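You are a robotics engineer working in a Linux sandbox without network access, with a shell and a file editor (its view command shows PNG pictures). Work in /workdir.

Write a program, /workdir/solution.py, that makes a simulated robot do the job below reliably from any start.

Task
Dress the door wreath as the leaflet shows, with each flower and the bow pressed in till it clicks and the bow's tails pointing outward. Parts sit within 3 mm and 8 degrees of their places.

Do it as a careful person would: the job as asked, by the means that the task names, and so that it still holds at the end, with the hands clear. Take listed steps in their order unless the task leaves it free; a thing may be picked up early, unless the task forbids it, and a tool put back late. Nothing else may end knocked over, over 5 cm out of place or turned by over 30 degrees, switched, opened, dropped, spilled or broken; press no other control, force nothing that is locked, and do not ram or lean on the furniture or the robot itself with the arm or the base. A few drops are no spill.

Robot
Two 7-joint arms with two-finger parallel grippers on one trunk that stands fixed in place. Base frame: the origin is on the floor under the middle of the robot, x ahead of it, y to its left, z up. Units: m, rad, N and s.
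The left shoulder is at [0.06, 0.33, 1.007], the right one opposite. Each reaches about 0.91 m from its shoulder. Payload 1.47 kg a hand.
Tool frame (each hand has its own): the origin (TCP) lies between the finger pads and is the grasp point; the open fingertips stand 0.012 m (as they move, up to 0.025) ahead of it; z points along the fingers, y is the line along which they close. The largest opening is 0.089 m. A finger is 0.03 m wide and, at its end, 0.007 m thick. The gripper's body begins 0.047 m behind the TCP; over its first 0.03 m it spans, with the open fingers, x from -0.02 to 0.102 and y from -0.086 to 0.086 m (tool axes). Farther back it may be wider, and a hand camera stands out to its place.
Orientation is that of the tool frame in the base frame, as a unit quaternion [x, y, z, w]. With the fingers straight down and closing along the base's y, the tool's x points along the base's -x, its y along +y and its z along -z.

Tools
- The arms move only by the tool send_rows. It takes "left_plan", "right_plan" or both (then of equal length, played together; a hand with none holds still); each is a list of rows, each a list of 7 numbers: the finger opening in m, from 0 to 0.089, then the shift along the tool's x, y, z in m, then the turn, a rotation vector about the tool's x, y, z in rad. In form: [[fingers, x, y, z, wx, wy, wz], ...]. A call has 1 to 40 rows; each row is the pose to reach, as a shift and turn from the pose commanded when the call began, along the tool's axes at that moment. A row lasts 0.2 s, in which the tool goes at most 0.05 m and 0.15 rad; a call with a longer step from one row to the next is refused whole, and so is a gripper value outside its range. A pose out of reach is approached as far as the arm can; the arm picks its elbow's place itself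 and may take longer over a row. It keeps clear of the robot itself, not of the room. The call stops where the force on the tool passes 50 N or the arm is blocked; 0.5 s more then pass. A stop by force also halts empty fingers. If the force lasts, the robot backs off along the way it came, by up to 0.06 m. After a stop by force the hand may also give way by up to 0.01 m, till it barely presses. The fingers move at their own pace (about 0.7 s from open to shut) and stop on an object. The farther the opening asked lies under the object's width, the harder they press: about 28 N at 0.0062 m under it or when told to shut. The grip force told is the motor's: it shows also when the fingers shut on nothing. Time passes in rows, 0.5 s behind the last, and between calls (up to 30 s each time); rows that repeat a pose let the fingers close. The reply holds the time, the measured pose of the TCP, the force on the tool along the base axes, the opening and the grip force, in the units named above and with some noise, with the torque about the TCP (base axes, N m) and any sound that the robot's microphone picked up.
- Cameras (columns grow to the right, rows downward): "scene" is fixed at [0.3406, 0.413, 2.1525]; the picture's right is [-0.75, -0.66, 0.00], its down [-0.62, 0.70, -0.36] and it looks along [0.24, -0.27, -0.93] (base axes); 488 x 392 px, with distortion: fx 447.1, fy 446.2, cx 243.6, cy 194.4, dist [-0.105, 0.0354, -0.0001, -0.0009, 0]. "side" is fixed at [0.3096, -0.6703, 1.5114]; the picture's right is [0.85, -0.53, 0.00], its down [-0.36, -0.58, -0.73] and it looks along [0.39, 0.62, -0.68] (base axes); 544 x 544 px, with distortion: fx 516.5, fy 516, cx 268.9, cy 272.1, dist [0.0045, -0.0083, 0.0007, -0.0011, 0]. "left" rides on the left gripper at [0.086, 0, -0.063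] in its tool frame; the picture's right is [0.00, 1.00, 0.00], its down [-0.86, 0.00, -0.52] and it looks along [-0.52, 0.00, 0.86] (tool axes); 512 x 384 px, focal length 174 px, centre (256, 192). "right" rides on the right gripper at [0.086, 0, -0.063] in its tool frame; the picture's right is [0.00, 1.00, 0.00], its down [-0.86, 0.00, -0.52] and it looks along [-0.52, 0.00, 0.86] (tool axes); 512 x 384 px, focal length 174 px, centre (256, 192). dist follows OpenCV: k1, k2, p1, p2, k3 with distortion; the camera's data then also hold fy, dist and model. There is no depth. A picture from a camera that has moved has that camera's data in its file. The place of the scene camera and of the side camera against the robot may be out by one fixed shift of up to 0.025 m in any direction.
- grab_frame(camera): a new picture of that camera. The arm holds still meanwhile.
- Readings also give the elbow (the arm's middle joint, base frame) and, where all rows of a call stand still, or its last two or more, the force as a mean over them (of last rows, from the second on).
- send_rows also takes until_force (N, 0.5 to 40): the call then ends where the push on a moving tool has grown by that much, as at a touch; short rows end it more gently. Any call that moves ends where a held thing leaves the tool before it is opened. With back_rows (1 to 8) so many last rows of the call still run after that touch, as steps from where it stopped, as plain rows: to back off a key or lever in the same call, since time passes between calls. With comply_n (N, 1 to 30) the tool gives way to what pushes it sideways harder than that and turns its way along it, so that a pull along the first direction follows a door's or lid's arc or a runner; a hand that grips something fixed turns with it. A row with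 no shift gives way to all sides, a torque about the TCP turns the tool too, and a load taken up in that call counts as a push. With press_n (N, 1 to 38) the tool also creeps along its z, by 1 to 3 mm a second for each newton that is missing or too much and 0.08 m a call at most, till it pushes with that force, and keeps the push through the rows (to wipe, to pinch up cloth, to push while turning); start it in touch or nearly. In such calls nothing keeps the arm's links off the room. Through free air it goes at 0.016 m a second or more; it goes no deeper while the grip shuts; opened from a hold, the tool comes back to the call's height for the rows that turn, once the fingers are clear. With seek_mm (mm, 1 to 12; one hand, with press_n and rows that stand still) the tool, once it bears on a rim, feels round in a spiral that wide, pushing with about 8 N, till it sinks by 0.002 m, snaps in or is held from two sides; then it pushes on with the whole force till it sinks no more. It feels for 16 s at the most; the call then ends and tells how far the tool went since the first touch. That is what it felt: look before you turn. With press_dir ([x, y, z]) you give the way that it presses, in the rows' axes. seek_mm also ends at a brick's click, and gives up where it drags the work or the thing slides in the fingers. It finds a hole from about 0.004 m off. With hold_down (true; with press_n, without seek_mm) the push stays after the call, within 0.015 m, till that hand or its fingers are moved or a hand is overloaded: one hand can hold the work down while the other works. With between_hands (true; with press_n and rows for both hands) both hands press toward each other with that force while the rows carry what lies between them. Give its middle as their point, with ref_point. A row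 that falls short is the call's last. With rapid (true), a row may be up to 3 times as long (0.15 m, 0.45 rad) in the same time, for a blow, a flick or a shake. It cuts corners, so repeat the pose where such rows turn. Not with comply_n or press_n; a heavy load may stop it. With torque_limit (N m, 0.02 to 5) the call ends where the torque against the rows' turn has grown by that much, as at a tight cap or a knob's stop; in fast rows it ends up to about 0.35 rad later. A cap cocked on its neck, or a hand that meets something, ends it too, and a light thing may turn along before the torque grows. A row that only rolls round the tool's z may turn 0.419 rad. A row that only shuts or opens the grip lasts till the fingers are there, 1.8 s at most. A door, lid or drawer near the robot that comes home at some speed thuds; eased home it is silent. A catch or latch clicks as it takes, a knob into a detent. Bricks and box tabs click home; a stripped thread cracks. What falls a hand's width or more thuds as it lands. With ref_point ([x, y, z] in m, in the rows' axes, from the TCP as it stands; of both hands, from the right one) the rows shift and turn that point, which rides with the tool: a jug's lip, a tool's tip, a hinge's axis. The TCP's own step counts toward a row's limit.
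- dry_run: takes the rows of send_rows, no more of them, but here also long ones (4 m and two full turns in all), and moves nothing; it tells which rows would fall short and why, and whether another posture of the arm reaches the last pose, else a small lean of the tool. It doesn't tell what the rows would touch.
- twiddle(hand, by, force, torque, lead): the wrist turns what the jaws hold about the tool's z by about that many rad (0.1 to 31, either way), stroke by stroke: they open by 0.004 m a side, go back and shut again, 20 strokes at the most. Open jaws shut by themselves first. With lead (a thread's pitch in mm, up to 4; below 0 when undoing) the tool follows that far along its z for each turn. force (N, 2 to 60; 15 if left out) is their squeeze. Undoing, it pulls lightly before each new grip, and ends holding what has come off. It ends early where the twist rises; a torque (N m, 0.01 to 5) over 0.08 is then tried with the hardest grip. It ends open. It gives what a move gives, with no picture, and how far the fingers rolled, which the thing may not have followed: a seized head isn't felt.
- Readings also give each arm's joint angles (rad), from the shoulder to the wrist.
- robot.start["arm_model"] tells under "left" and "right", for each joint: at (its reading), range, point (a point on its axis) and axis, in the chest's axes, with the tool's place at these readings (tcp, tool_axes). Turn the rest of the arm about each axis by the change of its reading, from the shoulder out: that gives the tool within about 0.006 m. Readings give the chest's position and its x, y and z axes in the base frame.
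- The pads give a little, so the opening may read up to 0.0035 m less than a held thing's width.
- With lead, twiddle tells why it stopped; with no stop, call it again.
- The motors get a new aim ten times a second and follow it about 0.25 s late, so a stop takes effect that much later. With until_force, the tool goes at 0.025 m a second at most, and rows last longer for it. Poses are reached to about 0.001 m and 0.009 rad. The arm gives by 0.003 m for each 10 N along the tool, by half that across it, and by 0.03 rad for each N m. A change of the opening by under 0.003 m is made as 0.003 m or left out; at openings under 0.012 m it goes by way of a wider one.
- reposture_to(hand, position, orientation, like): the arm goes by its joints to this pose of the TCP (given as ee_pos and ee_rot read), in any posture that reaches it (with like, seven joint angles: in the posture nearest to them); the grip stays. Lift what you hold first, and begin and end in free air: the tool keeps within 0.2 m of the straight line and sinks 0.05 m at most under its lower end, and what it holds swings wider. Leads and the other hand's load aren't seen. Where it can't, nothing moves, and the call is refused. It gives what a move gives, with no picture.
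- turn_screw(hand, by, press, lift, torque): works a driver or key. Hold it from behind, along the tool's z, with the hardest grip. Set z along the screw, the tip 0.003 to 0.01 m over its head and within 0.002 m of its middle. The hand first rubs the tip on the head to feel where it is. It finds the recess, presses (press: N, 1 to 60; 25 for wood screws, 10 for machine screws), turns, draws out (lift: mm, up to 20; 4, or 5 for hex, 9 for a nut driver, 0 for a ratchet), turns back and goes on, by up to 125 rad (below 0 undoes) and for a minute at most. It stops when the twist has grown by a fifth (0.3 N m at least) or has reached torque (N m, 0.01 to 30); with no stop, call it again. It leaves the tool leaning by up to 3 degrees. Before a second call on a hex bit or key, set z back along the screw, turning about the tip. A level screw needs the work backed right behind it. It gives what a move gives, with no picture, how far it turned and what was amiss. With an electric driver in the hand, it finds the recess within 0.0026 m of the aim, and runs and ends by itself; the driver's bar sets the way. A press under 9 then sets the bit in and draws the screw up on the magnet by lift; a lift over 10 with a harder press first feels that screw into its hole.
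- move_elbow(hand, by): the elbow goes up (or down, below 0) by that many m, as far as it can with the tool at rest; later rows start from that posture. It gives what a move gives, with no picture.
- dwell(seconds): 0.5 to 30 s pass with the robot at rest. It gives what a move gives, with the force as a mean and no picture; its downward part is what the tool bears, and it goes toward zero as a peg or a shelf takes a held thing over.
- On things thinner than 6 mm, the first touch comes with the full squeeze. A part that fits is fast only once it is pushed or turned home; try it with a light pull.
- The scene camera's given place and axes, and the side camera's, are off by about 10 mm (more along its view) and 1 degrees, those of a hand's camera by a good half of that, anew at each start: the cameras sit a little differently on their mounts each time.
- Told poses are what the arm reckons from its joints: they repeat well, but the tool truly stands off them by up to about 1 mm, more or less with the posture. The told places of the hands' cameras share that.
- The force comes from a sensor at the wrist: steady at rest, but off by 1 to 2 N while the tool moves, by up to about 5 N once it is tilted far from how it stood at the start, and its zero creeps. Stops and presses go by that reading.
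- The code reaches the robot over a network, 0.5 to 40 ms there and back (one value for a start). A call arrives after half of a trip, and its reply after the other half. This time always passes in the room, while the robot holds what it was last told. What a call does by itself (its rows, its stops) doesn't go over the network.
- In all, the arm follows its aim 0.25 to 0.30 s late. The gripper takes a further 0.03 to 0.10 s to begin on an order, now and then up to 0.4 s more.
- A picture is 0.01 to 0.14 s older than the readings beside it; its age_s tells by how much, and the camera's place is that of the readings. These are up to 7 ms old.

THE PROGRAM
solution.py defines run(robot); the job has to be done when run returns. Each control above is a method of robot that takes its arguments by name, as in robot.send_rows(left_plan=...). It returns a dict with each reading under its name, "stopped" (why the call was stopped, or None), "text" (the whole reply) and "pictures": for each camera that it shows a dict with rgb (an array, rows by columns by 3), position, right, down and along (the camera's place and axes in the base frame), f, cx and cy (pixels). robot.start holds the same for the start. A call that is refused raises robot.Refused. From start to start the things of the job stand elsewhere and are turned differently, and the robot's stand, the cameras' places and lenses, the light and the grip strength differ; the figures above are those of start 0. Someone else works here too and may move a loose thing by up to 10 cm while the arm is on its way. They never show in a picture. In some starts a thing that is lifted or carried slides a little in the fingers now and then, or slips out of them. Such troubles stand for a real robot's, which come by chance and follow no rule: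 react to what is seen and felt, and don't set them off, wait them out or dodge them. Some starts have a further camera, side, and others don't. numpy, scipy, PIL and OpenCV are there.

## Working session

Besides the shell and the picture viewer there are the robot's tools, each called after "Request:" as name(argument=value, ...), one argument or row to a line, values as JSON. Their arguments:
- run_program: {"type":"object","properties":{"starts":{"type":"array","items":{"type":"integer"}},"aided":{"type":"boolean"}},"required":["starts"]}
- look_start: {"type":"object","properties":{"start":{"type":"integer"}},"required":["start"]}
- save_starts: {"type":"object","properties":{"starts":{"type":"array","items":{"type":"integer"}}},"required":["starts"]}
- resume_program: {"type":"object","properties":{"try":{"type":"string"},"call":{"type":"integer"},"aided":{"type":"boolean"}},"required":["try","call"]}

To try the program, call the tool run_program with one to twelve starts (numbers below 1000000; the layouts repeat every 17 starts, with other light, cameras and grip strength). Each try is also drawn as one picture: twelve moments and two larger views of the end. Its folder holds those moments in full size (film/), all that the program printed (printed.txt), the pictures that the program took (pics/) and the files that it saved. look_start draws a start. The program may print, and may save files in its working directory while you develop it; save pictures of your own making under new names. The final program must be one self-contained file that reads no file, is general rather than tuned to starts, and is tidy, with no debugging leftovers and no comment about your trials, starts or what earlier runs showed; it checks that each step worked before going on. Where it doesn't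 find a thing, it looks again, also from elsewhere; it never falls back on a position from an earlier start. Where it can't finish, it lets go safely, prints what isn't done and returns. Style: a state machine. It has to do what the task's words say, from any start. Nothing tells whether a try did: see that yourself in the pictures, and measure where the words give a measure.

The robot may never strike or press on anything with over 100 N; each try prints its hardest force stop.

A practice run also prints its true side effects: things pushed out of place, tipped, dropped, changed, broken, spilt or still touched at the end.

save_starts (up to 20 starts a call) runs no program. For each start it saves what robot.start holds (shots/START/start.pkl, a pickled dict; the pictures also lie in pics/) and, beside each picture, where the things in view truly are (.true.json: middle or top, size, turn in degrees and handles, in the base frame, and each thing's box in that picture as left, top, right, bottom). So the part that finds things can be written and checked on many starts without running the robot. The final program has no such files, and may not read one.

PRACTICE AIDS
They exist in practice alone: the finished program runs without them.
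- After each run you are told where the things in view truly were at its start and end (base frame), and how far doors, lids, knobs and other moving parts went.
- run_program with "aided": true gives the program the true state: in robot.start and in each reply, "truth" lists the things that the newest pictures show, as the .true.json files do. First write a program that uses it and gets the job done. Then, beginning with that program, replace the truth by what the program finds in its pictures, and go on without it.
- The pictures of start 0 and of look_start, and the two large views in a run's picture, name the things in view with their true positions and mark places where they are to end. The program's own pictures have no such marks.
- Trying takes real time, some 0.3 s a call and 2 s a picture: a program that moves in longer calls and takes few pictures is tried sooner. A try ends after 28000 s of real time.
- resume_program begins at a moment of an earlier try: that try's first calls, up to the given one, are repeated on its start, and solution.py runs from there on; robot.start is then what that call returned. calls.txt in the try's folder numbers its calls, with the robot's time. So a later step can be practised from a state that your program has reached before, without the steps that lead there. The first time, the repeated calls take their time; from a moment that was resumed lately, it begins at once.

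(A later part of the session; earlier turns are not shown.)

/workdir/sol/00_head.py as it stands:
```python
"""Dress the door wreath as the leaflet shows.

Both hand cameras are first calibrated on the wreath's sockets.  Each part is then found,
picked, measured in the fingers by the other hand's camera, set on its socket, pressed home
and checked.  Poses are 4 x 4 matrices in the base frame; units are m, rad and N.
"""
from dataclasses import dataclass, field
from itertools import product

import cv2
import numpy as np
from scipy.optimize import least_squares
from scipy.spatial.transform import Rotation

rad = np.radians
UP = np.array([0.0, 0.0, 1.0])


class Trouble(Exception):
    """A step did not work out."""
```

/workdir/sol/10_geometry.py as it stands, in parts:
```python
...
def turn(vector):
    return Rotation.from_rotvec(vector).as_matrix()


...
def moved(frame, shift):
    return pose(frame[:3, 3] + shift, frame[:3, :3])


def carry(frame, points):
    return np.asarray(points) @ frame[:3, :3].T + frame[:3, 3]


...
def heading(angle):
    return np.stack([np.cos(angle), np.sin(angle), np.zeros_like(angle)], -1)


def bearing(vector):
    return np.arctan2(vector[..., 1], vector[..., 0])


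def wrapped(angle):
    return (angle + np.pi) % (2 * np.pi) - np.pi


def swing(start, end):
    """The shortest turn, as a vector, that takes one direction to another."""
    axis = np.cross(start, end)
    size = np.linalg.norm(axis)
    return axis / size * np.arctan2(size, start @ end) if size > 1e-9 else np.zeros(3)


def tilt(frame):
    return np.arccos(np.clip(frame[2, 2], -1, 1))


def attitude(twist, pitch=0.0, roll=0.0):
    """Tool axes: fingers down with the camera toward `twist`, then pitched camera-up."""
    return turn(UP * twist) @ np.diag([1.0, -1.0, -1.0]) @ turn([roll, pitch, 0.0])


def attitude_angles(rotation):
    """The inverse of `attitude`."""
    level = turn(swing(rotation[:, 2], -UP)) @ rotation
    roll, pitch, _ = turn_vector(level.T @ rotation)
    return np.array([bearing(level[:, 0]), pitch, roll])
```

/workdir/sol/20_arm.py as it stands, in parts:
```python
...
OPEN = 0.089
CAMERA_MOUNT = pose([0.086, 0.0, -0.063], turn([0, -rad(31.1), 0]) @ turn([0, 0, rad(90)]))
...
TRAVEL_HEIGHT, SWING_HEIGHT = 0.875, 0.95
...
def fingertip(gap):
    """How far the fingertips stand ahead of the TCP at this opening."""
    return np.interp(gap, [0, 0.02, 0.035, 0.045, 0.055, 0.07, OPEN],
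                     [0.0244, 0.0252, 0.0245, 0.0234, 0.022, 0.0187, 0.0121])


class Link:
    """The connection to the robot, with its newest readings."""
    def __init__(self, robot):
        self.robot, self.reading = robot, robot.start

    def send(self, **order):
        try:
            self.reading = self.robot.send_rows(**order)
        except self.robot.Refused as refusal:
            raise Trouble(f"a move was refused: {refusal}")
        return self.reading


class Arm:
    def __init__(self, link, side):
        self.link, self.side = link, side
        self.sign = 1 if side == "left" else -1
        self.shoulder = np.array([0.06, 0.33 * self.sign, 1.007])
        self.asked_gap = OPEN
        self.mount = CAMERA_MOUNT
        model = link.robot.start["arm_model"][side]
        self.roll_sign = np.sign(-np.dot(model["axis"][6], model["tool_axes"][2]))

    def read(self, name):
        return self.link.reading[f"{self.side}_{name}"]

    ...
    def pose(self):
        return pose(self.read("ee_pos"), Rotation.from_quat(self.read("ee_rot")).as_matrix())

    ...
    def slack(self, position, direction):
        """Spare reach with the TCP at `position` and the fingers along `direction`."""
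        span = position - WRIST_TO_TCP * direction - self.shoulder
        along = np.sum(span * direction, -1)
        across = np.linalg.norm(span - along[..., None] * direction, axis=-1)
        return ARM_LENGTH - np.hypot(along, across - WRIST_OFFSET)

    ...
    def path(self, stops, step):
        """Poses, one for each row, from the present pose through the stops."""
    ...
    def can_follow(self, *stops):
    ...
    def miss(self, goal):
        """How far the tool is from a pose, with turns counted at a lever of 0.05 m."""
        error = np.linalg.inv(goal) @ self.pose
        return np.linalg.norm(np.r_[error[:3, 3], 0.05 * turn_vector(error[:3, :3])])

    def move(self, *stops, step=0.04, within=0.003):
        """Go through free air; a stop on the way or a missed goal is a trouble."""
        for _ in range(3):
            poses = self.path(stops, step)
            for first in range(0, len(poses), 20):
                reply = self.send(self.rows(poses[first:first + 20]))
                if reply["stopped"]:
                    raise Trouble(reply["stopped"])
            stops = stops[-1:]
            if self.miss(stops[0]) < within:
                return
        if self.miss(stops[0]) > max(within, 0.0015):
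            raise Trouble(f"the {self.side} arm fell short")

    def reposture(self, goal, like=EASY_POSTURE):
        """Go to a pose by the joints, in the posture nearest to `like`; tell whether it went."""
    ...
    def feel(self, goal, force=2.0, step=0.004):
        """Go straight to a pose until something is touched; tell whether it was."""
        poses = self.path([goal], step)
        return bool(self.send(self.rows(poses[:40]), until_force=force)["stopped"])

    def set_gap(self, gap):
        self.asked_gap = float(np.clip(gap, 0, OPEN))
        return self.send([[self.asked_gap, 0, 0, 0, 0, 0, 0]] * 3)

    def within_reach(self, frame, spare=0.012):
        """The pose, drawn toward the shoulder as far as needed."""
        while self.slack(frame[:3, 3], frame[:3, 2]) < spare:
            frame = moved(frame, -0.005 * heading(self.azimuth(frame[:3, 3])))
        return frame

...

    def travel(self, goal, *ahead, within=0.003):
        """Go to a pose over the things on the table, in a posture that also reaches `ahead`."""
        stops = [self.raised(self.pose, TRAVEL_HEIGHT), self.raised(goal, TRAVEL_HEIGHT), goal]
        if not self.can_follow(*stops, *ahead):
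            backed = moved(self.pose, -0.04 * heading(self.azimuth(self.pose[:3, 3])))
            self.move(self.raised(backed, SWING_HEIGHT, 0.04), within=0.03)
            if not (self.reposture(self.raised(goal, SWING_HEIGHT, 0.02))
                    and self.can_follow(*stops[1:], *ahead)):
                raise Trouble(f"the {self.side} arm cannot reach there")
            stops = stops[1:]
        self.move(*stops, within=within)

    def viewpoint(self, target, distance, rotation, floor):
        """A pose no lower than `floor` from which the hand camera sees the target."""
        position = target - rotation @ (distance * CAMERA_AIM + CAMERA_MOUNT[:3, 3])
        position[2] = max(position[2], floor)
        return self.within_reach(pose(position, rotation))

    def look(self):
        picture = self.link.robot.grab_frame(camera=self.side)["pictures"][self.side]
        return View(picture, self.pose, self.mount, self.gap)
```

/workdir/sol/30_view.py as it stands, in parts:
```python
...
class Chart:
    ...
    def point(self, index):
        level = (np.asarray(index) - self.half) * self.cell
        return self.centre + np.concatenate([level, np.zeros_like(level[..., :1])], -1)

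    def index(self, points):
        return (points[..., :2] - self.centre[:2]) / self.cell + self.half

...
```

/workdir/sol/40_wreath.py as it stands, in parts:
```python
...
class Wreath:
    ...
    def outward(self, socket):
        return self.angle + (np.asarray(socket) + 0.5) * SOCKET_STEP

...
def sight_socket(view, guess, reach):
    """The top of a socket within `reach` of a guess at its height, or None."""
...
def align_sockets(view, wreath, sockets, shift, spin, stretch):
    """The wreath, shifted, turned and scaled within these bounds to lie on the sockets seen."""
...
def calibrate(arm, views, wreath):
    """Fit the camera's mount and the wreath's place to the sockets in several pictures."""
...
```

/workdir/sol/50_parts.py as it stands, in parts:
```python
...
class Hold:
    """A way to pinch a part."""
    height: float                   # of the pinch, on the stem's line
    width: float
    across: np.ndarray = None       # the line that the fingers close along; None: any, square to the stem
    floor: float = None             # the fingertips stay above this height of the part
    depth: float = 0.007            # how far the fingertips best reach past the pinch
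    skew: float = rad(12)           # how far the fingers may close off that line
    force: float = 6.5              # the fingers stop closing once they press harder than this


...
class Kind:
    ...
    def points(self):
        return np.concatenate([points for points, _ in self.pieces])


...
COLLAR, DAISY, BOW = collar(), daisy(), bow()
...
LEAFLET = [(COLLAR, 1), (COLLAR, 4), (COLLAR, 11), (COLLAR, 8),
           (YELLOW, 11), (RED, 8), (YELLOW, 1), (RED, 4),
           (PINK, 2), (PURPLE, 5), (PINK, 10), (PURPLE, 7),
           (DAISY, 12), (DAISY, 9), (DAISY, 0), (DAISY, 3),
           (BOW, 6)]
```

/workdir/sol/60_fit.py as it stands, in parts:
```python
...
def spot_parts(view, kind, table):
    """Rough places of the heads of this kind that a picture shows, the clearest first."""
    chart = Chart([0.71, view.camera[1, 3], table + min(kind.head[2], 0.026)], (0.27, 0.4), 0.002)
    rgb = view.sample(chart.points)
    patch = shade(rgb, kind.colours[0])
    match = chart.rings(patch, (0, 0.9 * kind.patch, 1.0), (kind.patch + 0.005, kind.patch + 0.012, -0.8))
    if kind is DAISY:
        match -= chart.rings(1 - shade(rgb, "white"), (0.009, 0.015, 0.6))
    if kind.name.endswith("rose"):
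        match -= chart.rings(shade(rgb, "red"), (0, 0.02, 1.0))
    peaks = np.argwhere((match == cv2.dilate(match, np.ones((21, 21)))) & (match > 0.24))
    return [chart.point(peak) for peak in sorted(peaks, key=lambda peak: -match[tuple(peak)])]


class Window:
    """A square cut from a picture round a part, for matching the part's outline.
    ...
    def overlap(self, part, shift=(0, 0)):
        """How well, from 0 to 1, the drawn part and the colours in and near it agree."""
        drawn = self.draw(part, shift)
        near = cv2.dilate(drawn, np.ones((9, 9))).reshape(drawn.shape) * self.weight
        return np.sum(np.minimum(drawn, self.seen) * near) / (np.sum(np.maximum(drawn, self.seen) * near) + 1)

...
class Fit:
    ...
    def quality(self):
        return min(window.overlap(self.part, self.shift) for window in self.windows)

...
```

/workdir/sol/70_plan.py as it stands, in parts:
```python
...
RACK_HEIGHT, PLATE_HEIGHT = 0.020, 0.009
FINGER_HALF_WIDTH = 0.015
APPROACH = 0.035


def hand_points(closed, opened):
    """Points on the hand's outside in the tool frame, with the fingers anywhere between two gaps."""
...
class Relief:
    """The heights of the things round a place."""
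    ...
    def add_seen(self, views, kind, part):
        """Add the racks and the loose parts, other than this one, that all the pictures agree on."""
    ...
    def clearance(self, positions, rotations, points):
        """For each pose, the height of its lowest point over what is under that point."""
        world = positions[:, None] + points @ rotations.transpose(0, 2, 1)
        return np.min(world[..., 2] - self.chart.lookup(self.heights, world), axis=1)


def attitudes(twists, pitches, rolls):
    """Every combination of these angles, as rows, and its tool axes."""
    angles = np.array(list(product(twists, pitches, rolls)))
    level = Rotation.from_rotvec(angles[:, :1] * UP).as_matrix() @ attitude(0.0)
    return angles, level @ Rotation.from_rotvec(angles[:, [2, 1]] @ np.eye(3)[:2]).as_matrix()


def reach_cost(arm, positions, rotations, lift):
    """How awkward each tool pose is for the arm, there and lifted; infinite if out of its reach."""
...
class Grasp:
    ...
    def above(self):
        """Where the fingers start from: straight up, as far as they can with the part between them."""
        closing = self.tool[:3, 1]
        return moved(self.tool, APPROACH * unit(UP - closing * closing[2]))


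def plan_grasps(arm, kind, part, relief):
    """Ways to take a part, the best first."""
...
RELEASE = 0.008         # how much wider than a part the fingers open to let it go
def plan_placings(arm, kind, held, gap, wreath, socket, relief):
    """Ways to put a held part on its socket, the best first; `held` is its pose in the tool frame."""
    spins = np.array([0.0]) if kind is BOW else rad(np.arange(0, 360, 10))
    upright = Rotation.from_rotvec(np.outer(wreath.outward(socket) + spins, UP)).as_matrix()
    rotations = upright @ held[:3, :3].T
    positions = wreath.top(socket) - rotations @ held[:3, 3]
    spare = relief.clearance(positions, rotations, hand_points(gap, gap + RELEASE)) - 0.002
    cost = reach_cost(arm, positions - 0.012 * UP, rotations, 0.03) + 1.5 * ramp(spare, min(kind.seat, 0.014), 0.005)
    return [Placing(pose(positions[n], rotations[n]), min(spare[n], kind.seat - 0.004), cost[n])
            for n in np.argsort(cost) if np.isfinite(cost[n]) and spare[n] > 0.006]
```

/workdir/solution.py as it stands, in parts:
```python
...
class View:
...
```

```bash
cd /workdir; python - <<'E'
p='sol/00_head.py'; t=open(p).read()
t=t.replace("from itertools import product","from enum import Enum, auto\nfrom itertools import product"); open(p,'w').write(t)
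p='sol/20_arm.py'; t=open(p).read()
t=t.replace("""        self.robot, self.reading = robot, robot.start
""","""        self.robot, self.reading = robot, robot.start
        self.clicks = 0
""")
t=t.replace("""            raise Trouble(f"a move was refused: {refusal}")
""","""            raise Trouble(f"a move was refused: {refusal}")
        self.clicks += "snap" in self.reading["text"]
""")
t=t.replace("""        self.mount = CAMERA_MOUNT
        model""","""        self.mount = CAMERA_MOUNT
        self.told_offset = np.zeros(3)      # from the tool's place as pictures tell it to its readings
        model""")
t=t.replace("""            poses = self.path(stops, step)
            for first""","""            poses = self.path(stops, step) + [stops[-1]] * 2
            for first""")
t=t.replace("return View(picture, self.pose, self.mount, self.gap)","return View(picture, self)")
t=t.replace('''    def within_reach(''','''    def grip(self, hold):
        """Close in small steps, so as not to crush the part; tell whether it is held."""
        for under in np.arange(-0.003, 0.011, 0.0031):
            self.set_gap(hold.width - under)
            if self.grip_force > hold.force:
                return under > -0.002
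        return False

    def holds(self):
        return self.grip_force > 1.5 and self.asked_gap > 0

    def within_reach(''')
open(p,'w').write(t)
p='sol/50_parts.py'; t=open(p).read()
t=t.replace("force: float = 6.5 ","force: float = 4.5 "); open(p,'w').write(t)
p='sol/60_fit.py'; t=open(p).read()
t=t.replace('''"""Rough places of the heads of this kind that a picture shows, the clearest first."""''','''"""Rough places of the heads of this kind that a picture shows, each with how clear it is."""''')
t=t.replace("return [chart.point(peak) for peak in sorted(peaks, key=lambda peak: -match[tuple(peak)])]","return [(chart.point(peak), match[tuple(peak)]) for peak in peaks]")
open(p,'w').write(t)
p='sol/70_plan.py'; t=open(p).read()
t=t.replace('''    spins = np.array([0.0]) if kind is BOW else rad(np.arange(0, 360, 10))
''','''    spins = rad(np.arange(0, 360, 10))
''')
t=t.replace('''0.014), 0.005)
''','''0.014), 0.005)
    if kind is BOW:
        cost[1:] += 1.5             # it would have to be turned in its socket
''')
t+='''

def best_grasps(arm, kind, part, relief, wreath, socket, round_socket):
    """Grasps with the cost of taking and placing the part, the best first."""
    found, lowest = [], np.inf
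    for grasp in plan_grasps(arm, kind, part, relief):
        if grasp.cost > lowest + 0.5:
            break
        held = np.linalg.inv(grasp.tool) @ part
        placings = plan_placings(arm, kind, held, grasp.hold.width, wreath, socket, round_socket)
        found.append((grasp.cost + min([placing.cost for placing in placings[:1]] + [DETOUR]), grasp))
        lowest = min(lowest, found[-1][0])
    return sorted(found, key=lambda entry: entry[0])


def plan_setdowns(arm, kind, held, gap, spot, relief):
    """Ways to lay a held part down on a spot, as (cost, tool pose, pose that it comes to rest in)."""
    _, rotations = attitudes(rad(np.arange(0, 360, 10)), rad(np.arange(-30, 61, 5)), rad(np.arange(-25, 26, 5)))
    turned = rotations @ held[:3, :3]
    lean = np.arccos(np.clip(turned[:, 2, 2], -1, 1))
    lowest = np.min(turned[:, 2] @ kind.points.T, axis=1)
    feet = spot - turned @ (0.6 * kind.head) * [1, 1, 0] - np.outer(lowest, UP)
    positions = feet - rotations @ held[:3, 3]
    cost = reach_cost(arm, positions, rotations, APPROACH) + ((lean - kind.lean) / rad(20 if kind.lean else 5)) ** 2
    live = np.flatnonzero(np.isfinite(cost))
    cost[live[relief.clearance(positions[live], rotations[live], hand_points(gap, gap + RELEASE)) < 0.001]] = np.inf
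    directions = np.round(bearing(turned[:, :, 2]) / rad(30)) % 12 * (kind.lean > 0)
    setdowns = []
    for direction in np.unique(directions[np.isfinite(cost)]):
        n = np.argmin(np.where(directions == direction, cost, np.inf))
        resting = turn(UP * direction * rad(30)) @ turn([0, kind.lean, 0])
        foot = spot - resting @ (0.6 * kind.head) * [1, 1, 0] - UP * np.min(kind.points @ resting[2])
        setdowns.append((cost[n], pose(positions[n], rotations[n]), pose(foot, resting)))
    return setdowns
'''
t=t.replace("APPROACH = 0.035\n","APPROACH = 0.035\nDETOUR = 4.0            # the cost of laying a part down and taking it anew\n")
open(p,'w').write(t)
E
cat > sol/80_job.py <<'E'


# ---------------------------------------------------------------------------- the job

# Places to look over the table from, as (x, y on the arm's side, z, twist and pitch in degrees).
SURVEYS = [
    [(0.50, 0.52, 1.0, 0, 40), (0.50, 0.28, 1.0, 0, 40), (0.50, 0.04, 1.0, 0, 40)],
    [(0.66, 0.60, 0.96, 0, 32), (0.68, 0.40, 0.96, 0, 32), (0.68, 0.20, 0.96, 0, 32), (0.52, 0.08, 0.96, 0, 25)],
    [(0.50, 0.58, 0.94, 30, 20), (0.50, 0.40, 0.94, 0, 15), (0.50, 0.22, 0.94, 0, 15), (0.66, 0.06, 0.94, -40, 30)],
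]
# Calibration pictures of the wreath: twist and pitch in degrees, distance, and how far short they aim.
CALIBRATION = [(0, 30, 0.24, 0), (65, 30, 0.2, 0.03), (40, 0, 0.2, 0.05), (-40, 0, 0.2, 0.05),
               (-65, 30, 0.2, 0.03), (0, 25, 0.17, 0.06), (0, 42, 0.2, 0.03)]
MOST_TROUBLES = 14          # with one part
GOOD_MATCH = 0.45


class State(Enum):
    PREPARE = auto()        # find the wreath and calibrate both hand cameras on it
    NEXT = auto()           # take the leaflet's next line
    SEARCH = auto()         # find a part of that kind
    INSPECT = auto()        # see from close by how it lies
    PICK = auto()
    MEASURE = auto()        # see with the other hand how it sits in the fingers
    STAGE = auto()          # lay it down in the wreath's middle, to take it in a better way
    INSERT = auto()
    CHECK = auto()          # see that it stands in its socket
    ALIGN = auto()          # turn the bow's tails outward
    PRESS = auto()
    REVIEW = auto()         # look over the finished wreath
    RECOVER = auto()
    FINISH = auto()
    END = auto()


@dataclass
class Step:
    """A line of the leaflet, and how far the work on it has come."""
    kind: Kind
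    socket: int
    spot: np.ndarray = None         # the rough place of its head
    part: np.ndarray = None         # its pose where it rests
    relief: Relief = None           # what is round it there
    held: np.ndarray = None         # its pose in the tool frame
    troubles: int = 0
    searches: int = 0
    stagings: int = 0
    misses: int = 0                 # tries that did not find the socket's hole


class Job:
    def __init__(self, robot):
        self.link = Link(robot)
        self.arms = [Arm(self.link, "left"), Arm(self.link, "right")]
        self.arm = self.arms[0]
        self.wreaths = {}
        self.placed = []
        self.step = Step(*LEAFLET[0])
        self.overviews, self.visited, self.surveys = [], [], 0

    def run(self):
        state = State.PREPARE
        while state is not State.END:
            try:
                state = getattr(self, state.name.lower())()
            except Trouble as trouble:
                print(f"{self.step.kind.name}, {state.name.lower()}: {trouble}")
                self.step.troubles += 1
                state = State.RECOVER if self.step.troubles < MOST_TROUBLES else State.FINISH

    # ------------------------------------------------------------------------ helpers

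    @property
    def wreath(self):
        return self.wreaths[self.arm]

    def other(self, arm):
        return self.arms[1 - self.arms.index(arm)]

    def park(self, arm):
        goal = pose([0.45, 0.40 * arm.sign, 0.98], attitude(0, rad(20)))
        if arm.miss(goal) > 0.03:
            arm.travel(goal, within=0.02)

    def take(self, arm):
        """Work with this arm, with the other one out of its way."""
        self.park(self.other(arm))
        self.arm = arm

    def survey(self, arm, places):
        self.take(arm)
        views = []
        for x, y, z, twist, pitch in places:
            arm.travel(arm.within_reach(pose([x, y * arm.sign, z], attitude(rad(twist) * arm.sign, rad(pitch)))), within=0.02)
            views.append(arm.look())
        return views

    def spots(self, views):
        """Loose parts of the wanted kind in these pictures."""
        kind = self.step.kind
        found = [entry for view in views for entry in spot_parts(view, kind, self.wreath.table)]
        taken = [(self.wreath.top(socket), other.radius + 0.008) for other, socket in self.placed
                 if other is not COLLAR or kind is COLLAR]
        return [(spot, clear) for spot, clear in found if all(apart(spot, top) > reach for top, reach in taken)]

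    def close_up(self, target, back, side):
        arm, azimuth = self.arm, self.arm.azimuth(target)
        pitch = rad(np.interp(apart(target, arm.shoulder), [0.7, 0.85], [20, 42]))
        aim = target - back * heading(azimuth) + side * heading(azimuth + np.pi / 2)
        arm.travel(arm.viewpoint(aim, 0.15, attitude(azimuth, pitch), self.wreath.table + 0.11), within=0.01)
        return arm.look()

    def round_socket(self):
        return Relief(self.wreath.top(self.step.socket), self.wreath, self.placed)

    def placings(self):
        step = self.step
        return plan_placings(self.arm, step.kind, step.held, self.arm.gap + 0.002, self.wreath, step.socket, self.round_socket())

    def seated(self):
        """The pose that the part is to end in."""
        step = self.step
        return pose(self.wreath.top(step.socket) - step.kind.seat * UP, turn(UP * self.wreath.outward(step.socket)))

    def sight(self, view):
        """The top of the step's socket as a picture shows it; follows any turn of the wreath."""
        filled = [socket for kind, socket in self.placed if kind is not COLLAR]
        rough = align_sockets(view, self.wreath, np.setdiff1d(np.arange(SOCKETS), filled), 0, 0.2, 0)
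        top = sight_socket(view, rough.top(self.step.socket), 0.004)
        if top is None:
            raise Trouble("its socket is not to be seen")
        change = wrapped(bearing(top - self.wreath.centre) - self.wreath.outward(self.step.socket))
        for wreath in self.wreaths.values():
            wreath.angle += change
        return top

    def rise(self, height=APPROACH):
        self.arm.move(self.arm.within_reach(moved(self.arm.pose, height * UP), 0.0005), step=0.012, within=0.01)

    def let_go(self):
        self.arm.set_gap(self.arm.gap + 0.002 + RELEASE)
        self.step.held = None
        self.rise()

    def seize(self, grasps):
        """Take the part by the first of these grasps that the arm can do; False if the part has gone."""
        arm, step = self.arm, self.step
        for grasp in grasps[:4]:
            if arm.get_to(grasp.above(), grasp.tool):
                break
        else:
            raise Trouble("there is no way to take it")
        arm.set_gap(grasp.opening)
        if Window(arm.look(), step.kind, carry(step.part, step.kind.head)).overlap(step.part) < 0.3:
            raise Trouble("it is no longer where it was seen")
        arm.move(grasp.above(), within=0.001)
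        if arm.feel(grasp.tool):
            if arm.miss(grasp.tool) > 0.0035:
                raise Trouble("the fingers met something on the way down")
            arm.move(moved(arm.pose, 0.001 * UP))
        if not arm.grip(grasp.hold):
            arm.set_gap(grasp.opening)
            raise Trouble("the fingers did not get hold of it")
        step.held = np.linalg.inv(arm.pose) @ step.part

    # ------------------------------------------------------------------------ states

    def prepare(self):
        for arm in self.arms:
            if arm in self.wreaths:
                continue
            views = self.survey(arm, SURVEYS[self.step.troubles % len(SURVEYS)])
            rough = next(filter(None, map(find_wreath, reversed(views))), None)
            if rough is None:
                raise Trouble("the wreath is not to be seen")
            azimuth, shots, offsets = arm.azimuth(rough.centre), [], []
            for twist, pitch, distance, short in CALIBRATION:
                aim, rotation = rough.centre - short * heading(azimuth), attitude(azimuth + rad(twist), rad(pitch))
                arm.travel(arm.viewpoint(aim, distance, rotation, NOMINAL_TABLE + 0.1), within=0.02)
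                shots.append(arm.look())
                offsets.append(arm.pose[:3, 3] - shots[-1].told[:3, 3])
            arm.told_offset = np.mean(offsets, axis=0)
            wreath = calibrate(arm, shots, rough)
            if wreath is None:
                raise Trouble("the sockets are not clear in the pictures")
            self.wreaths[arm] = wreath
            self.overviews += views
        return State.NEXT

    def next(self):
        left = [line for line in LEAFLET if line not in self.placed]
        if not left:
            return State.REVIEW
        self.step = Step(*left[0])
        return State.SEARCH

    def search(self):
        step = self.step
        side = np.sign(np.sin(self.wreath.outward(step.socket) + 0.1))

        def far_side(spot):
            return (spot[1] - self.wreath.centre[1]) * side < -0.1

        while True:
            spots = [(spot, clear - far_side(spot)) for spot, clear in self.spots(self.overviews)
                     if all(kind is not step.kind or apart(spot, place) > 0.03 for kind, place in self.visited)]
            if spots:
                step.spot, merit = max(spots, key=lambda entry: entry[1])
                if not far_side(step.spot) or step.searches:
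                    self.visited.append((step.kind, step.spot))
                    return State.INSPECT
            if step.searches > 2 * len(SURVEYS):
                return State.FINISH
            places = SURVEYS[step.searches % len(SURVEYS)]
            step.searches += 1
            self.overviews = [view for arm in sorted(self.arms, key=lambda arm: arm.sign * side) for view in self.survey(arm, places)]
            self.visited = []

    def inspect(self):
        step = self.step
        top = self.wreath.top(step.socket)
        self.take(min(self.arms, key=lambda arm: apart(step.spot, arm.shoulder) + 0.3 * apart(top, arm.shoulder)))
        self.arm.set_gap(OPEN)
        views = [self.close_up(step.spot, 0.07, 0)]
        near = [(clear - 5 * apart(spot, step.spot), spot) for spot, clear in self.spots(views) if apart(spot, step.spot) < 0.14]
        if near:
            step.spot = max(near, key=lambda entry: entry[0])[1]
        views += [self.close_up(step.spot, 0, side) for side in (0.07, -0.07)]
        fit = fit_resting(views, step.kind, step.spot)
        if fit.quality() < GOOD_MATCH:
            near = [spot for spot, _ in self.spots(views[-1:]) if 0.015 < apart(spot, step.spot) < 0.14]
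            step.spot = min(near, key=lambda spot: apart(spot, step.spot), default=None)
            raise Trouble("the close pictures do not show it")
        step.part, step.spot = fit.part, carry(fit.part, step.kind.head)
        self.visited.append((step.kind, step.spot))
        step.relief = Relief(step.spot, self.wreath, self.placed)
        step.relief.add_seen(views, step.kind, step.part)
        return State.PICK

    def pick(self):
        step = self.step
        ranked = best_grasps(self.arm, step.kind, step.part, step.relief, self.wreath, step.socket, self.round_socket())
        self.seize([grasp for _, grasp in ranked])
        self.rise()
        return State.MEASURE

    def measure(self):
        arm, watcher, step = self.arm, self.other(self.arm), self.step
        station = self.wreath.centre + [-0.12, 0.1 * arm.sign, 0.112]
        sight, dip = rad(70) * arm.sign, rad(20)
        eye = station - 0.15 * (np.cos(dip) * heading(sight) - np.sin(dip) * UP)
        rotation = attitude(sight, rad(58))
        raised = dip * (step.kind is not COLLAR)
        lean = np.arctan2(step.held[0, 2], -step.held[2, 2])
        shown = []
        for turned in (attitude(sight, np.clip(lean - raised, -rad(20), rad(20))),
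                       attitude(sight - arm.sign * np.pi / 2, rad(15), -arm.sign * raised)):
            arm.travel(pose(station - turned @ carry(step.held, step.kind.head), turned))
            if not shown:
                watcher.set_gap(0)
                watcher.travel(pose(eye - rotation @ CAMERA_MOUNT[:3, 3], rotation), within=0.01)
            shown.append((watcher.look(), moved(arm.pose, self.wreaths[watcher].centre - self.wreath.centre)))
        fit = fit_held(step.kind, step.held, arm.look(), shown)
        self.park(watcher)
        if fit.quality() < GOOD_MATCH:
            raise Trouble("it is not clear how it sits in the fingers")
        step.held = fit.part
        placings = self.placings()
        return State.INSERT if placings and (placings[0].cost < DETOUR or step.stagings) else State.STAGE

    def stage(self):
        arm, step = self.arm, self.step
        step.stagings += 1
        spot = self.wreath.centre - 0.02 * heading(arm.azimuth(self.wreath.centre))
        spot[2] = self.wreath.table + PLATE_HEIGHT
        relief = Relief(spot, self.wreath, self.placed)
        taker = min(self.arms, key=lambda hand: apart(spot, hand.shoulder) + 0.3 * apart(self.wreath.top(step.socket), hand.shoulder))

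        def whole_cost(setdown):
            cost, _, resting = setdown
            again = best_grasps(taker, step.kind, resting, relief, self.wreath, step.socket, self.round_socket())
            return cost + (again[0][0] if again else 3 * DETOUR)

        for _, tool, resting in sorted(plan_setdowns(arm, step.kind, step.held, arm.gap, spot, relief), key=whole_cost)[:4]:
            if arm.get_to(moved(tool, 0.02 * UP), tool):
                arm.feel(moved(tool, -0.002 * UP), step=0.002)
                self.let_go()
                step.spot = carry(resting, step.kind.head)
                return State.INSPECT
        raise Trouble("there is no way to lay it down")

    def insert(self):
        arm, step = self.arm, self.step
        twist, pitch, _ = attitude_angles(self.placings()[0].tool[:3, :3])
        rotation = attitude(twist, np.clip(pitch, rad(10), rad(40)))
        aim = self.wreath.top(step.socket) - 0.02 * rotation[:, 0]
        arm.travel(arm.viewpoint(aim, 0.18, rotation, self.wreath.table + 0.125), within=0.01)
        error = self.sight(arm.look()) - self.wreath.top(step.socket)
        for placing in self.placings()[:4]:
            mouth = moved(placing.tool, error)
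            if arm.get_to(moved(mouth, 0.025 * UP), moved(mouth, -placing.depth * UP)):
                break
        else:
            raise Trouble("there is no way to its socket")
        ring = [0.002 * heading(k * np.pi / 3) for k in range(6)] if step.misses else []
        for offset in [np.zeros(3)] + ring:
            arm.move(moved(mouth, offset + 0.006 * UP), step=0.01, within=0.0006)
            bottom = moved(mouth, offset - placing.depth * UP)
            if not arm.feel(bottom, step=0.0015) or arm.pose[2, 3] - bottom[2, 3] < 0.002:
                self.let_go()
                step.spot = carry(self.seated(), step.kind.head)
                return State.CHECK
            arm.move(moved(arm.pose, (mouth[2, 3] + 0.006 - arm.pose[2, 3]) * UP), step=0.01)
        step.misses += 1
        raise Trouble("it did not go into its socket")

    def check(self):
        step, seated = self.step, self.seated()
        self.arm.set_gap(OPEN)
        views = [self.close_up(step.spot, 0.02, side) for side in (0.05, -0.05)]
        fit = fit_resting(views, step.kind, step.spot)
        head = carry(fit.part, step.kind.head[2] * UP) - carry(seated, step.kind.head[2] * UP)
        if fit.quality() < GOOD_MATCH or np.linalg.norm(head[:2]) > 0.005 or abs(head[2]) > 0.006:
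            raise Trouble("it does not stand in its socket")
        step.part = fit.part
        if step.kind is COLLAR:
            self.placed.append((step.kind, step.socket))
            return State.NEXT
        if step.kind is BOW and abs(wrapped(bearing(fit.part[:3, 0]) - bearing(seated[:3, 0]))) > rad(3):
            return State.ALIGN
        return State.PRESS

    def align(self):
        raise Trouble("not written")

    def press(self):
        arm, step = self.arm, self.step
        top = carry(self.seated(), step.kind.height * UP)
        tips = hand_points(0, 0)
        for pitch in rad(np.arange(0, 56, 5)):
            rotation = attitude(arm.azimuth(top), pitch)
            lowest = rotation @ [-0.011 * (pitch > 0), 0, fingertip(0) - 0.004] - 0.004 * UP
            touch = pose(top - lowest, rotation)
            if arm.slack(touch[:3, 3] - 0.015 * UP, rotation[:, 2]) > 0.008:
                break
        arm.set_gap(0)
        if not arm.get_to(moved(touch, 0.008 * UP), moved(touch, -0.01 * UP)):
            raise Trouble("there is no way to press it")
        clicks = self.link.clicks
        for force in (8, 13, 19):
            touched = arm.feel(moved(touch, -0.018 * UP), force=force, step=0.001)
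            arm.move(moved(touch, 0.006 * UP), step=0.01)
            if self.link.clicks > clicks or not touched:
                break
        if self.link.clicks == clicks:
            raise Trouble("it did not click")
        self.placed.append((step.kind, step.socket))
        return State.NEXT

    def review(self):
        return State.FINISH

    def recover(self):
        if len(self.wreaths) < len(self.arms):
            return State.PREPARE
        step = self.step
        self.park(self.other(self.arm))
        if step.held is not None and self.arm.holds():
            self.rise()
            return State.MEASURE
        if step.held is not None:
            step.spot = carry(self.arm.pose @ step.held, step.kind.head)
            step.spot[2], step.held = self.wreath.table + 0.025, None
        self.rise()
        return State.SEARCH if step.spot is None else State.INSPECT

    def finish(self):
        for arm in self.arms:
            try:
                self.park(arm)
            except Trouble as trouble:
                print(f"the {arm.side} hand could not withdraw: {trouble}")
        left = [f"{kind.name} on socket {socket}" for kind, socket in LEAFLET if (kind, socket) not in self.placed]
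        print("Not done: " + ", ".join(left) if left else "The wreath is dressed.")
        return State.END


def run(robot):
    Job(robot).run()
E
python - <<'E'
p='/workdir/sol/10_geometry.py'; t=open(p).read()
t=t.replace('''def wrapped(angle):''','''def apart(one, other):
    """The level distance between two points."""
    return np.linalg.norm((one - other)[:2])


def wrapped(angle):''')
open(p,'w').write(t)
p='/workdir/sol/20_arm.py'; t=open(p).read()
a=t.index("    def travel("); b=t.index("    def viewpoint(")
t=t[:a]+'''    def get_to(self, goal, *ahead, within=0.003):
        """Go to a pose over the things on the table, in a posture that also reaches `ahead`.

        Tells whether the arm found a way.
        """
        stops = [self.raised(self.pose, TRAVEL_HEIGHT), self.raised(goal, TRAVEL_HEIGHT), goal]
        if not self.can_follow(*stops, *ahead):
            backed = moved(self.pose, -0.04 * heading(self.azimuth(self.pose[:3, 3])))
            self.move(self.raised(backed, SWING_HEIGHT, 0.04), within=0.03)
            if not (self.reposture(self.raised(goal, SWING_HEIGHT, 0.02))
                    and self.can_follow(*stops[1:], *ahead)):
                return False
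            stops = stops[1:]
        self.move(*stops, within=within)
        return True

    def travel(self, goal, within=0.003):
        if not self.get_to(goal, within=within):
            raise Trouble(f"the {self.side} arm cannot reach there")

'''+t[b:]
open(p,'w').write(t)
E
cat > dev/tail_log.py <<'E'


# ---- dev logging
import pickle, time, traceback
np.set_printoptions(precision=4, suppress=True, linewidth=200)
LOG=[]; CUR={'state':'','job':None,'truth':[]}
def _t():
    return f"[{CUR['job'].link.reading['time_s']:.0f}]"
def _ang(T): return np.degrees(attitude_angles(T[:3,:3])).round().astype(int)
def _truth(kind,near):
    T=[t for t in CUR['truth'] or [] if all(w in t['name'] for w in kind.name.split())]
    return min(T,key=lambda t:np.linalg.norm(np.array(t['centre'])-near)) if T else None
def _cmp(kind,part):
    c=carry(part,[0.013*(kind is BOW),0,kind.height/2]); t=_truth(kind,c)
    s=f"at {c.round(3)} tilt {np.degrees(tilt(part)):.0f}"
    if t and np.linalg.norm(c-t['centre'])<0.05:
        s+=f" | err {((c-t['centre'])*1000).round(1)} true tilt {t['tilt']}"
        if kind is BOW: s+=f" yawerr {np.degrees(wrapped(bearing(part[:3,0])-rad(t['yaw']-90))):.1f}"
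    return s
def _look(self):
    r=self.link.robot.grab_frame(camera=self.side); pic=r['pictures'][self.side]; CUR['truth']=r.get('truth')
    v=View(pic,self); v.n=len(LOG); v.truth=r.get('truth'); p=dict(pic); p['rgb']=cv2.imencode('.png',pic['rgb'])[1] if KEEP else None
    j=CUR['job']
    LOG.append(dict(tag=CUR['state'],side=self.side,pic=p,tool=self.pose,gap=self.gap,truth=r.get('truth'),kind=j.step.kind.name,socket=j.step.socket,time=self.link.reading['time_s']))
    return v
Arm.look=_look
FITS=[]
_fr=fit_resting
def fit_resting(views,kind,guess):
    f=_fr(views,kind,guess); CUR['truth']=sum([v.truth or [] for v in views[::-1][:1]],[])
    FITS.append(dict(what='rest',views=[v.n for v in views],kind=kind.name,guess=guess,part=f.part,q=f.quality(),state=CUR['state']))
    print(f"   fit #{views[0].n} q{f.quality():.2f}",_cmp(kind,f.part)); return f
_fh=fit_held
def fit_held(kind,expected,own,others):
    f=_fh(kind,expected,own,others); CUR['truth']=own.truth or others[-1][0].truth
    FITS.append(dict(what='held',own=own.n,others=[(v.n,T) for v,T in others],kind=kind.name,expected=expected,part=f.part,shift=f.shift,q=f.quality()))
    print(f"   held #{others[0][0].n} q{[round(float(w.overlap(f.part,f.shift)),2) for w in f.windows]} foot moved {((f.part-expected)[:3,3]*1000).round(1)} turned {np.degrees(swing(expected[:3,2],f.part[:3,2])).round()} shift {(f.shift*1000).round(1)}",_cmp(kind,own.tool@f.part)); return f
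_feel=Arm.feel
def _f(self,goal,force=2.0,step=0.004):
    F0=np.array(self.read('contact_force')); r=_feel(self,goal,force,step)
    print(f"   feel {force} {r} {_ang(goal)} left {((self.pose-goal)[:3,3]*1000).round(1)} dF {(self.read('contact_force')-F0).round(1)}"); return r
Arm.feel=_f
_grip=Arm.grip
def _g(self,hold):
    r=_grip(self,hold); print(f"   grip {r} w{hold.width} asked {self.asked_gap:.4f} gap {self.gap} f {self.grip_force}"); return r
Arm.grip=_g
_rep=Arm.reposture
def _r(self,goal,*a):
    J=np.round(self.read('joint angles'),1); r=_rep(self,goal,*a); print('   reposture',self.side,r,goal[:3,3].round(2),_ang(goal),J); return r
Arm.reposture=_r
_send=Link.send
def _s(self,**o):
    r=_send(self,**o)
    for l in r['text'].split('\n'):
        if 'heard' in l: print('   ',_t(),l[:100])
    if r['stopped'] and 'until_force' not in o: print('   STOP',_t(),r['stopped'][:200])
    return r
Link.send=_s
_sight=Job.sight
def _si(self,view):
    b=self.wreath.top(self.step.socket); r=_sight(self,view); print('   socket',r.round(4),'moved',((r-b)*1000).round(1)); return r
Job.sight=_si
def _wrap(name):
    f=getattr(Job,name)
    def g(self):
        CUR['state']=name
        if name=='search': print(_t(),'==',self.step.kind.name,self.step.socket)
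        elif name!='next': print(' ',_t(),name,self.arm.side[0])
        if name=='next' and len(self.placed)>=LIMIT: return State.FINISH
        return f(self)
    setattr(Job,name,g)
for _st in State:
    if _st is not State.END: _wrap(_st.name.lower())
KEEP=True; LIMIT=99
def run(robot):
    j=CUR['job']=Job(robot); t0=time.time()
    try: j.run()
    except Exception: traceback.print_exc(); print(traceback.format_exc())
    print('real',round(time.time()-t0),'pictures',len(LOG))
    pickle.dump(dict(log=LOG,fits=FITS,cal={a.side:(a.mount,a.told_offset,j.wreaths[a].centre,j.wreaths[a].angle,j.wreaths[a].radius) for a in j.arms if a in j.wreaths}),open('log.pkl','wb'))
E
cat > mk.sh <<'E'
#!/bin/sh
# usage: mk.sh [extra python]  -> solution.py with dev logging
cat sol/*.py dev/tail_log.py > solution.py; echo "$1" >> solution.py; python -m pyflakes solution.py 2>/dev/null; python -c "import solution"
E
chmod +x mk.sh; ./mk.sh "LIMIT=6"
```

```text
(no output)
```

Request:
run_program(
  starts=[0],
  aided=true,
)

```text
start 0: the program ran to its end; ended at 690 s after 561 calls; force stops 0; side effects: none; picture: runs/012_start0/film.png
truly, at the start (base frame, m): leaf collar middle [0.744, 0.395, 0.745], turned -174.0 degrees; leaf collar middle [0.805, 0.279, 0.745], turned 67.0 degrees; leaf collar middle [0.745, -0.165, 0.745], turned -26.0 degrees; leaf collar middle [0.745, -0.265, 0.745], turned 4.0 degrees; blue ribbon bow middle [0.857, -0.39, 0.759], turned -55.0 degrees; purple paper rose middle [0.495, -0.254, 0.752], turned -128.0 degrees; red paper gerbera middle [0.653, 0.537, 0.758], turned 166.0 degrees; white paper daisy middle [0.636, 0.35, 0.762], turned -90.0 degrees; pink paper rose middle [0.636, -0.322, 0.766], turned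 -90.0 degrees; yellow paper gerbera middle [0.688, -0.474, 0.758], turned -115.0 degrees; white paper daisy middle [0.512, 0.248, 0.758], turned 43.0 degrees; white paper daisy middle [0.636, -0.178, 0.762], turned -90.0 degrees; yellow paper gerbera middle [0.86, 0.48, 0.758], turned 69.0 degrees; pink paper rose middle [0.591, 0.24, 0.766], turned 72.0 degrees; white paper daisy middle [0.517, -0.145, 0.758], turned 72.0 degrees; red paper gerbera middle [0.556, -0.376, 0.758], turned -77.0 degrees
truly, at the end (base frame, m): leaf collar middle [0.612, 0.15, 0.766], turned 160.0 degrees; leaf collar middle [0.77, 0.13, 0.766], turned 54.0 degrees; leaf collar middle [0.612, -0.047, 0.766], turned -14.0 degrees; leaf collar middle [0.77, -0.028, 0.766], turned 18.0 degrees; blue ribbon bow middle [0.857, -0.39, 0.759], turned -55.0 degrees; purple paper rose middle [0.495, -0.254, 0.752], turned -128.0 degrees; red paper gerbera middle [0.653, 0.537, 0.758], turned 166.0 degrees; white paper daisy middle [0.636, 0.35, 0.762], turned -90.0 degrees; pink paper rose middle [0.636, -0.322, 0.766], turned -90.0 degrees; yellow paper gerbera middle [0.77, -0.029, 0.77], turned -95.0 degrees; white paper daisy middle [0.512, 0.248, 0.758], turned 43.0 degrees; white paper daisy middle [0.636, -0.178, 0.762], turned -90.0 degrees; yellow paper gerbera middle [0.86, 0.48, 0.758], turned 69.0 degrees; pink paper rose middle [0.591, 0.24, 0.766], turned 72.0 degrees; white paper daisy middle [0.517, -0.145, 0.758], turned 72.0 degrees; red paper gerbera middle [0.612, -0.048, 0.77], turned -44.0 degrees
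02 -0.03    0.771 ] moved [-0. -0.  0.]
   feel 2.0 True [ 8 13  3] left [ 0.  -0.3 15.5] dF [-0.6 -0.5  0.2]
   feel 2.0 True [ 8 13  3] left [ 0.2  0.5 17.1] dF [ 0.  -0.2  0.8]
   feel 2.0 True [ 8 13  3] left [ 0.  -0.1 17. ] dF [0.3 0.3 0.7]
   feel 2.0 True [ 8 13  3] left [ 0.1 -0.  17. ] dF [-0.2 -0.1  0.9]
   feel 2.0 True [ 8 13  3] left [ 0.5 -0.7 12.8] dF [ 1.4 -1.  -0.6]
   feel 2.0 False [ 8 13  3] left [ 0.1  1.1 -0. ] dF [-0.3  0.2  0.5]
  [550] check r
   fit #86 q0.91 at [ 0.77  -0.03   0.772] tilt 0 | err [-0.4 -1.   0.9] true tilt 0
  [556] press r
    [564] heard: snap
   feel 8 True [23 15  0] left [ 0.3 -0.2 20. ] dF [-0.1  0.1  0.7]
[565] == red gerbera 8
  [565] inspect r
   fit #88 q0.95 at [ 0.556 -0.376  0.759] tilt 0 | err [-0.1 -0.4  0.7] true tilt 0
  [575] pick r
   feel 2.0 False [-5  0  0] left [ 0.1  0.6 -0.5] dF [-0.3  0.1  0. ]
   grip True w0.0515 asked 0.0483 gap 0.0512 f 9.1
  [590] measure r
   held #92 q[0.9, 0.74, 0.61] foot moved [-0.6 -1.2  0.2] turned [-0.  1. -0.] shift [-0.9 -0.3] at [ 0.561 -0.045  0.869] tilt 26 | err [-0.4 -2.2  0.2] true tilt 26
  [606] insert r
   socket [ 0.6122 -0.0483  0.771 ] moved [-0.1  1.2  0. ]
   feel 2.0 True [30 -1  0] left [ 0.3 -0.3 15.2] dF [-0.1  0.1 -0.1]
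red gerbera, insert: it did not go into its socket
  [614] recover r
  [616] measure r
   held #96 q[0.9, 0.76, 0.66] foot moved [-0.6 -0.3  0.2] turned [ 1. -1. -0.] shift [-1.  -0.2] at [ 0.562 -0.046  0.869] tilt 26 | err [-0.3 -1.4  0.2] true tilt 26
  [634] insert r
   socket [ 0.6123 -0.0482  0.771 ] moved [0.6 1.  0. ]
   feel 2.0 True [30  0 -1] left [-0.4 -0.2 16.1] dF [-0.2 -0.1  0.5]
   feel 2.0 True [30  0 -1] left [ 0.1  0.  17. ] dF [0.1 0.  0.5]
   feel 2.0 True [30  0 -1] left [-0.2 -0.1 17.1] dF [0.  0.2 0.3]
   feel 2.0 True [30  0 -1] left [ 0.1 -0.1 17.1] dF [ 0.  -0.1 -0.2]
   feel 2.0 True [30  0 -1] left [ 0.9 -0.9 14. ] dF [ 1.1 -0.3 -0.4]
   feel 2.0 False [30  0 -1] left [-0.3  0.5 -0.4] dF [ 0.2 -0.1  0. ]
  [672] check r
   fit #100 q0.95 at [ 0.612 -0.049  0.772] tilt 0 | err [ 0.  -0.5  0.9] true tilt 0
  [677] press r
    [685] heard: snap
   feel 8 True [27  0  0] left [ 0.6  0.1 18.8] dF [0.1 0.2 0.7]
  [686] finish r
Not done: yellow gerbera on socket 1, red gerbera on socket 4, pink rose on socket 2, purple rose on socket 5, pink rose on socket 10, purple rose on socket 7, daisy on socket 12, daisy on socket 9, daisy on socket 0, daisy on socket 3, bow on socket 6
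real 792 pictures 102
```

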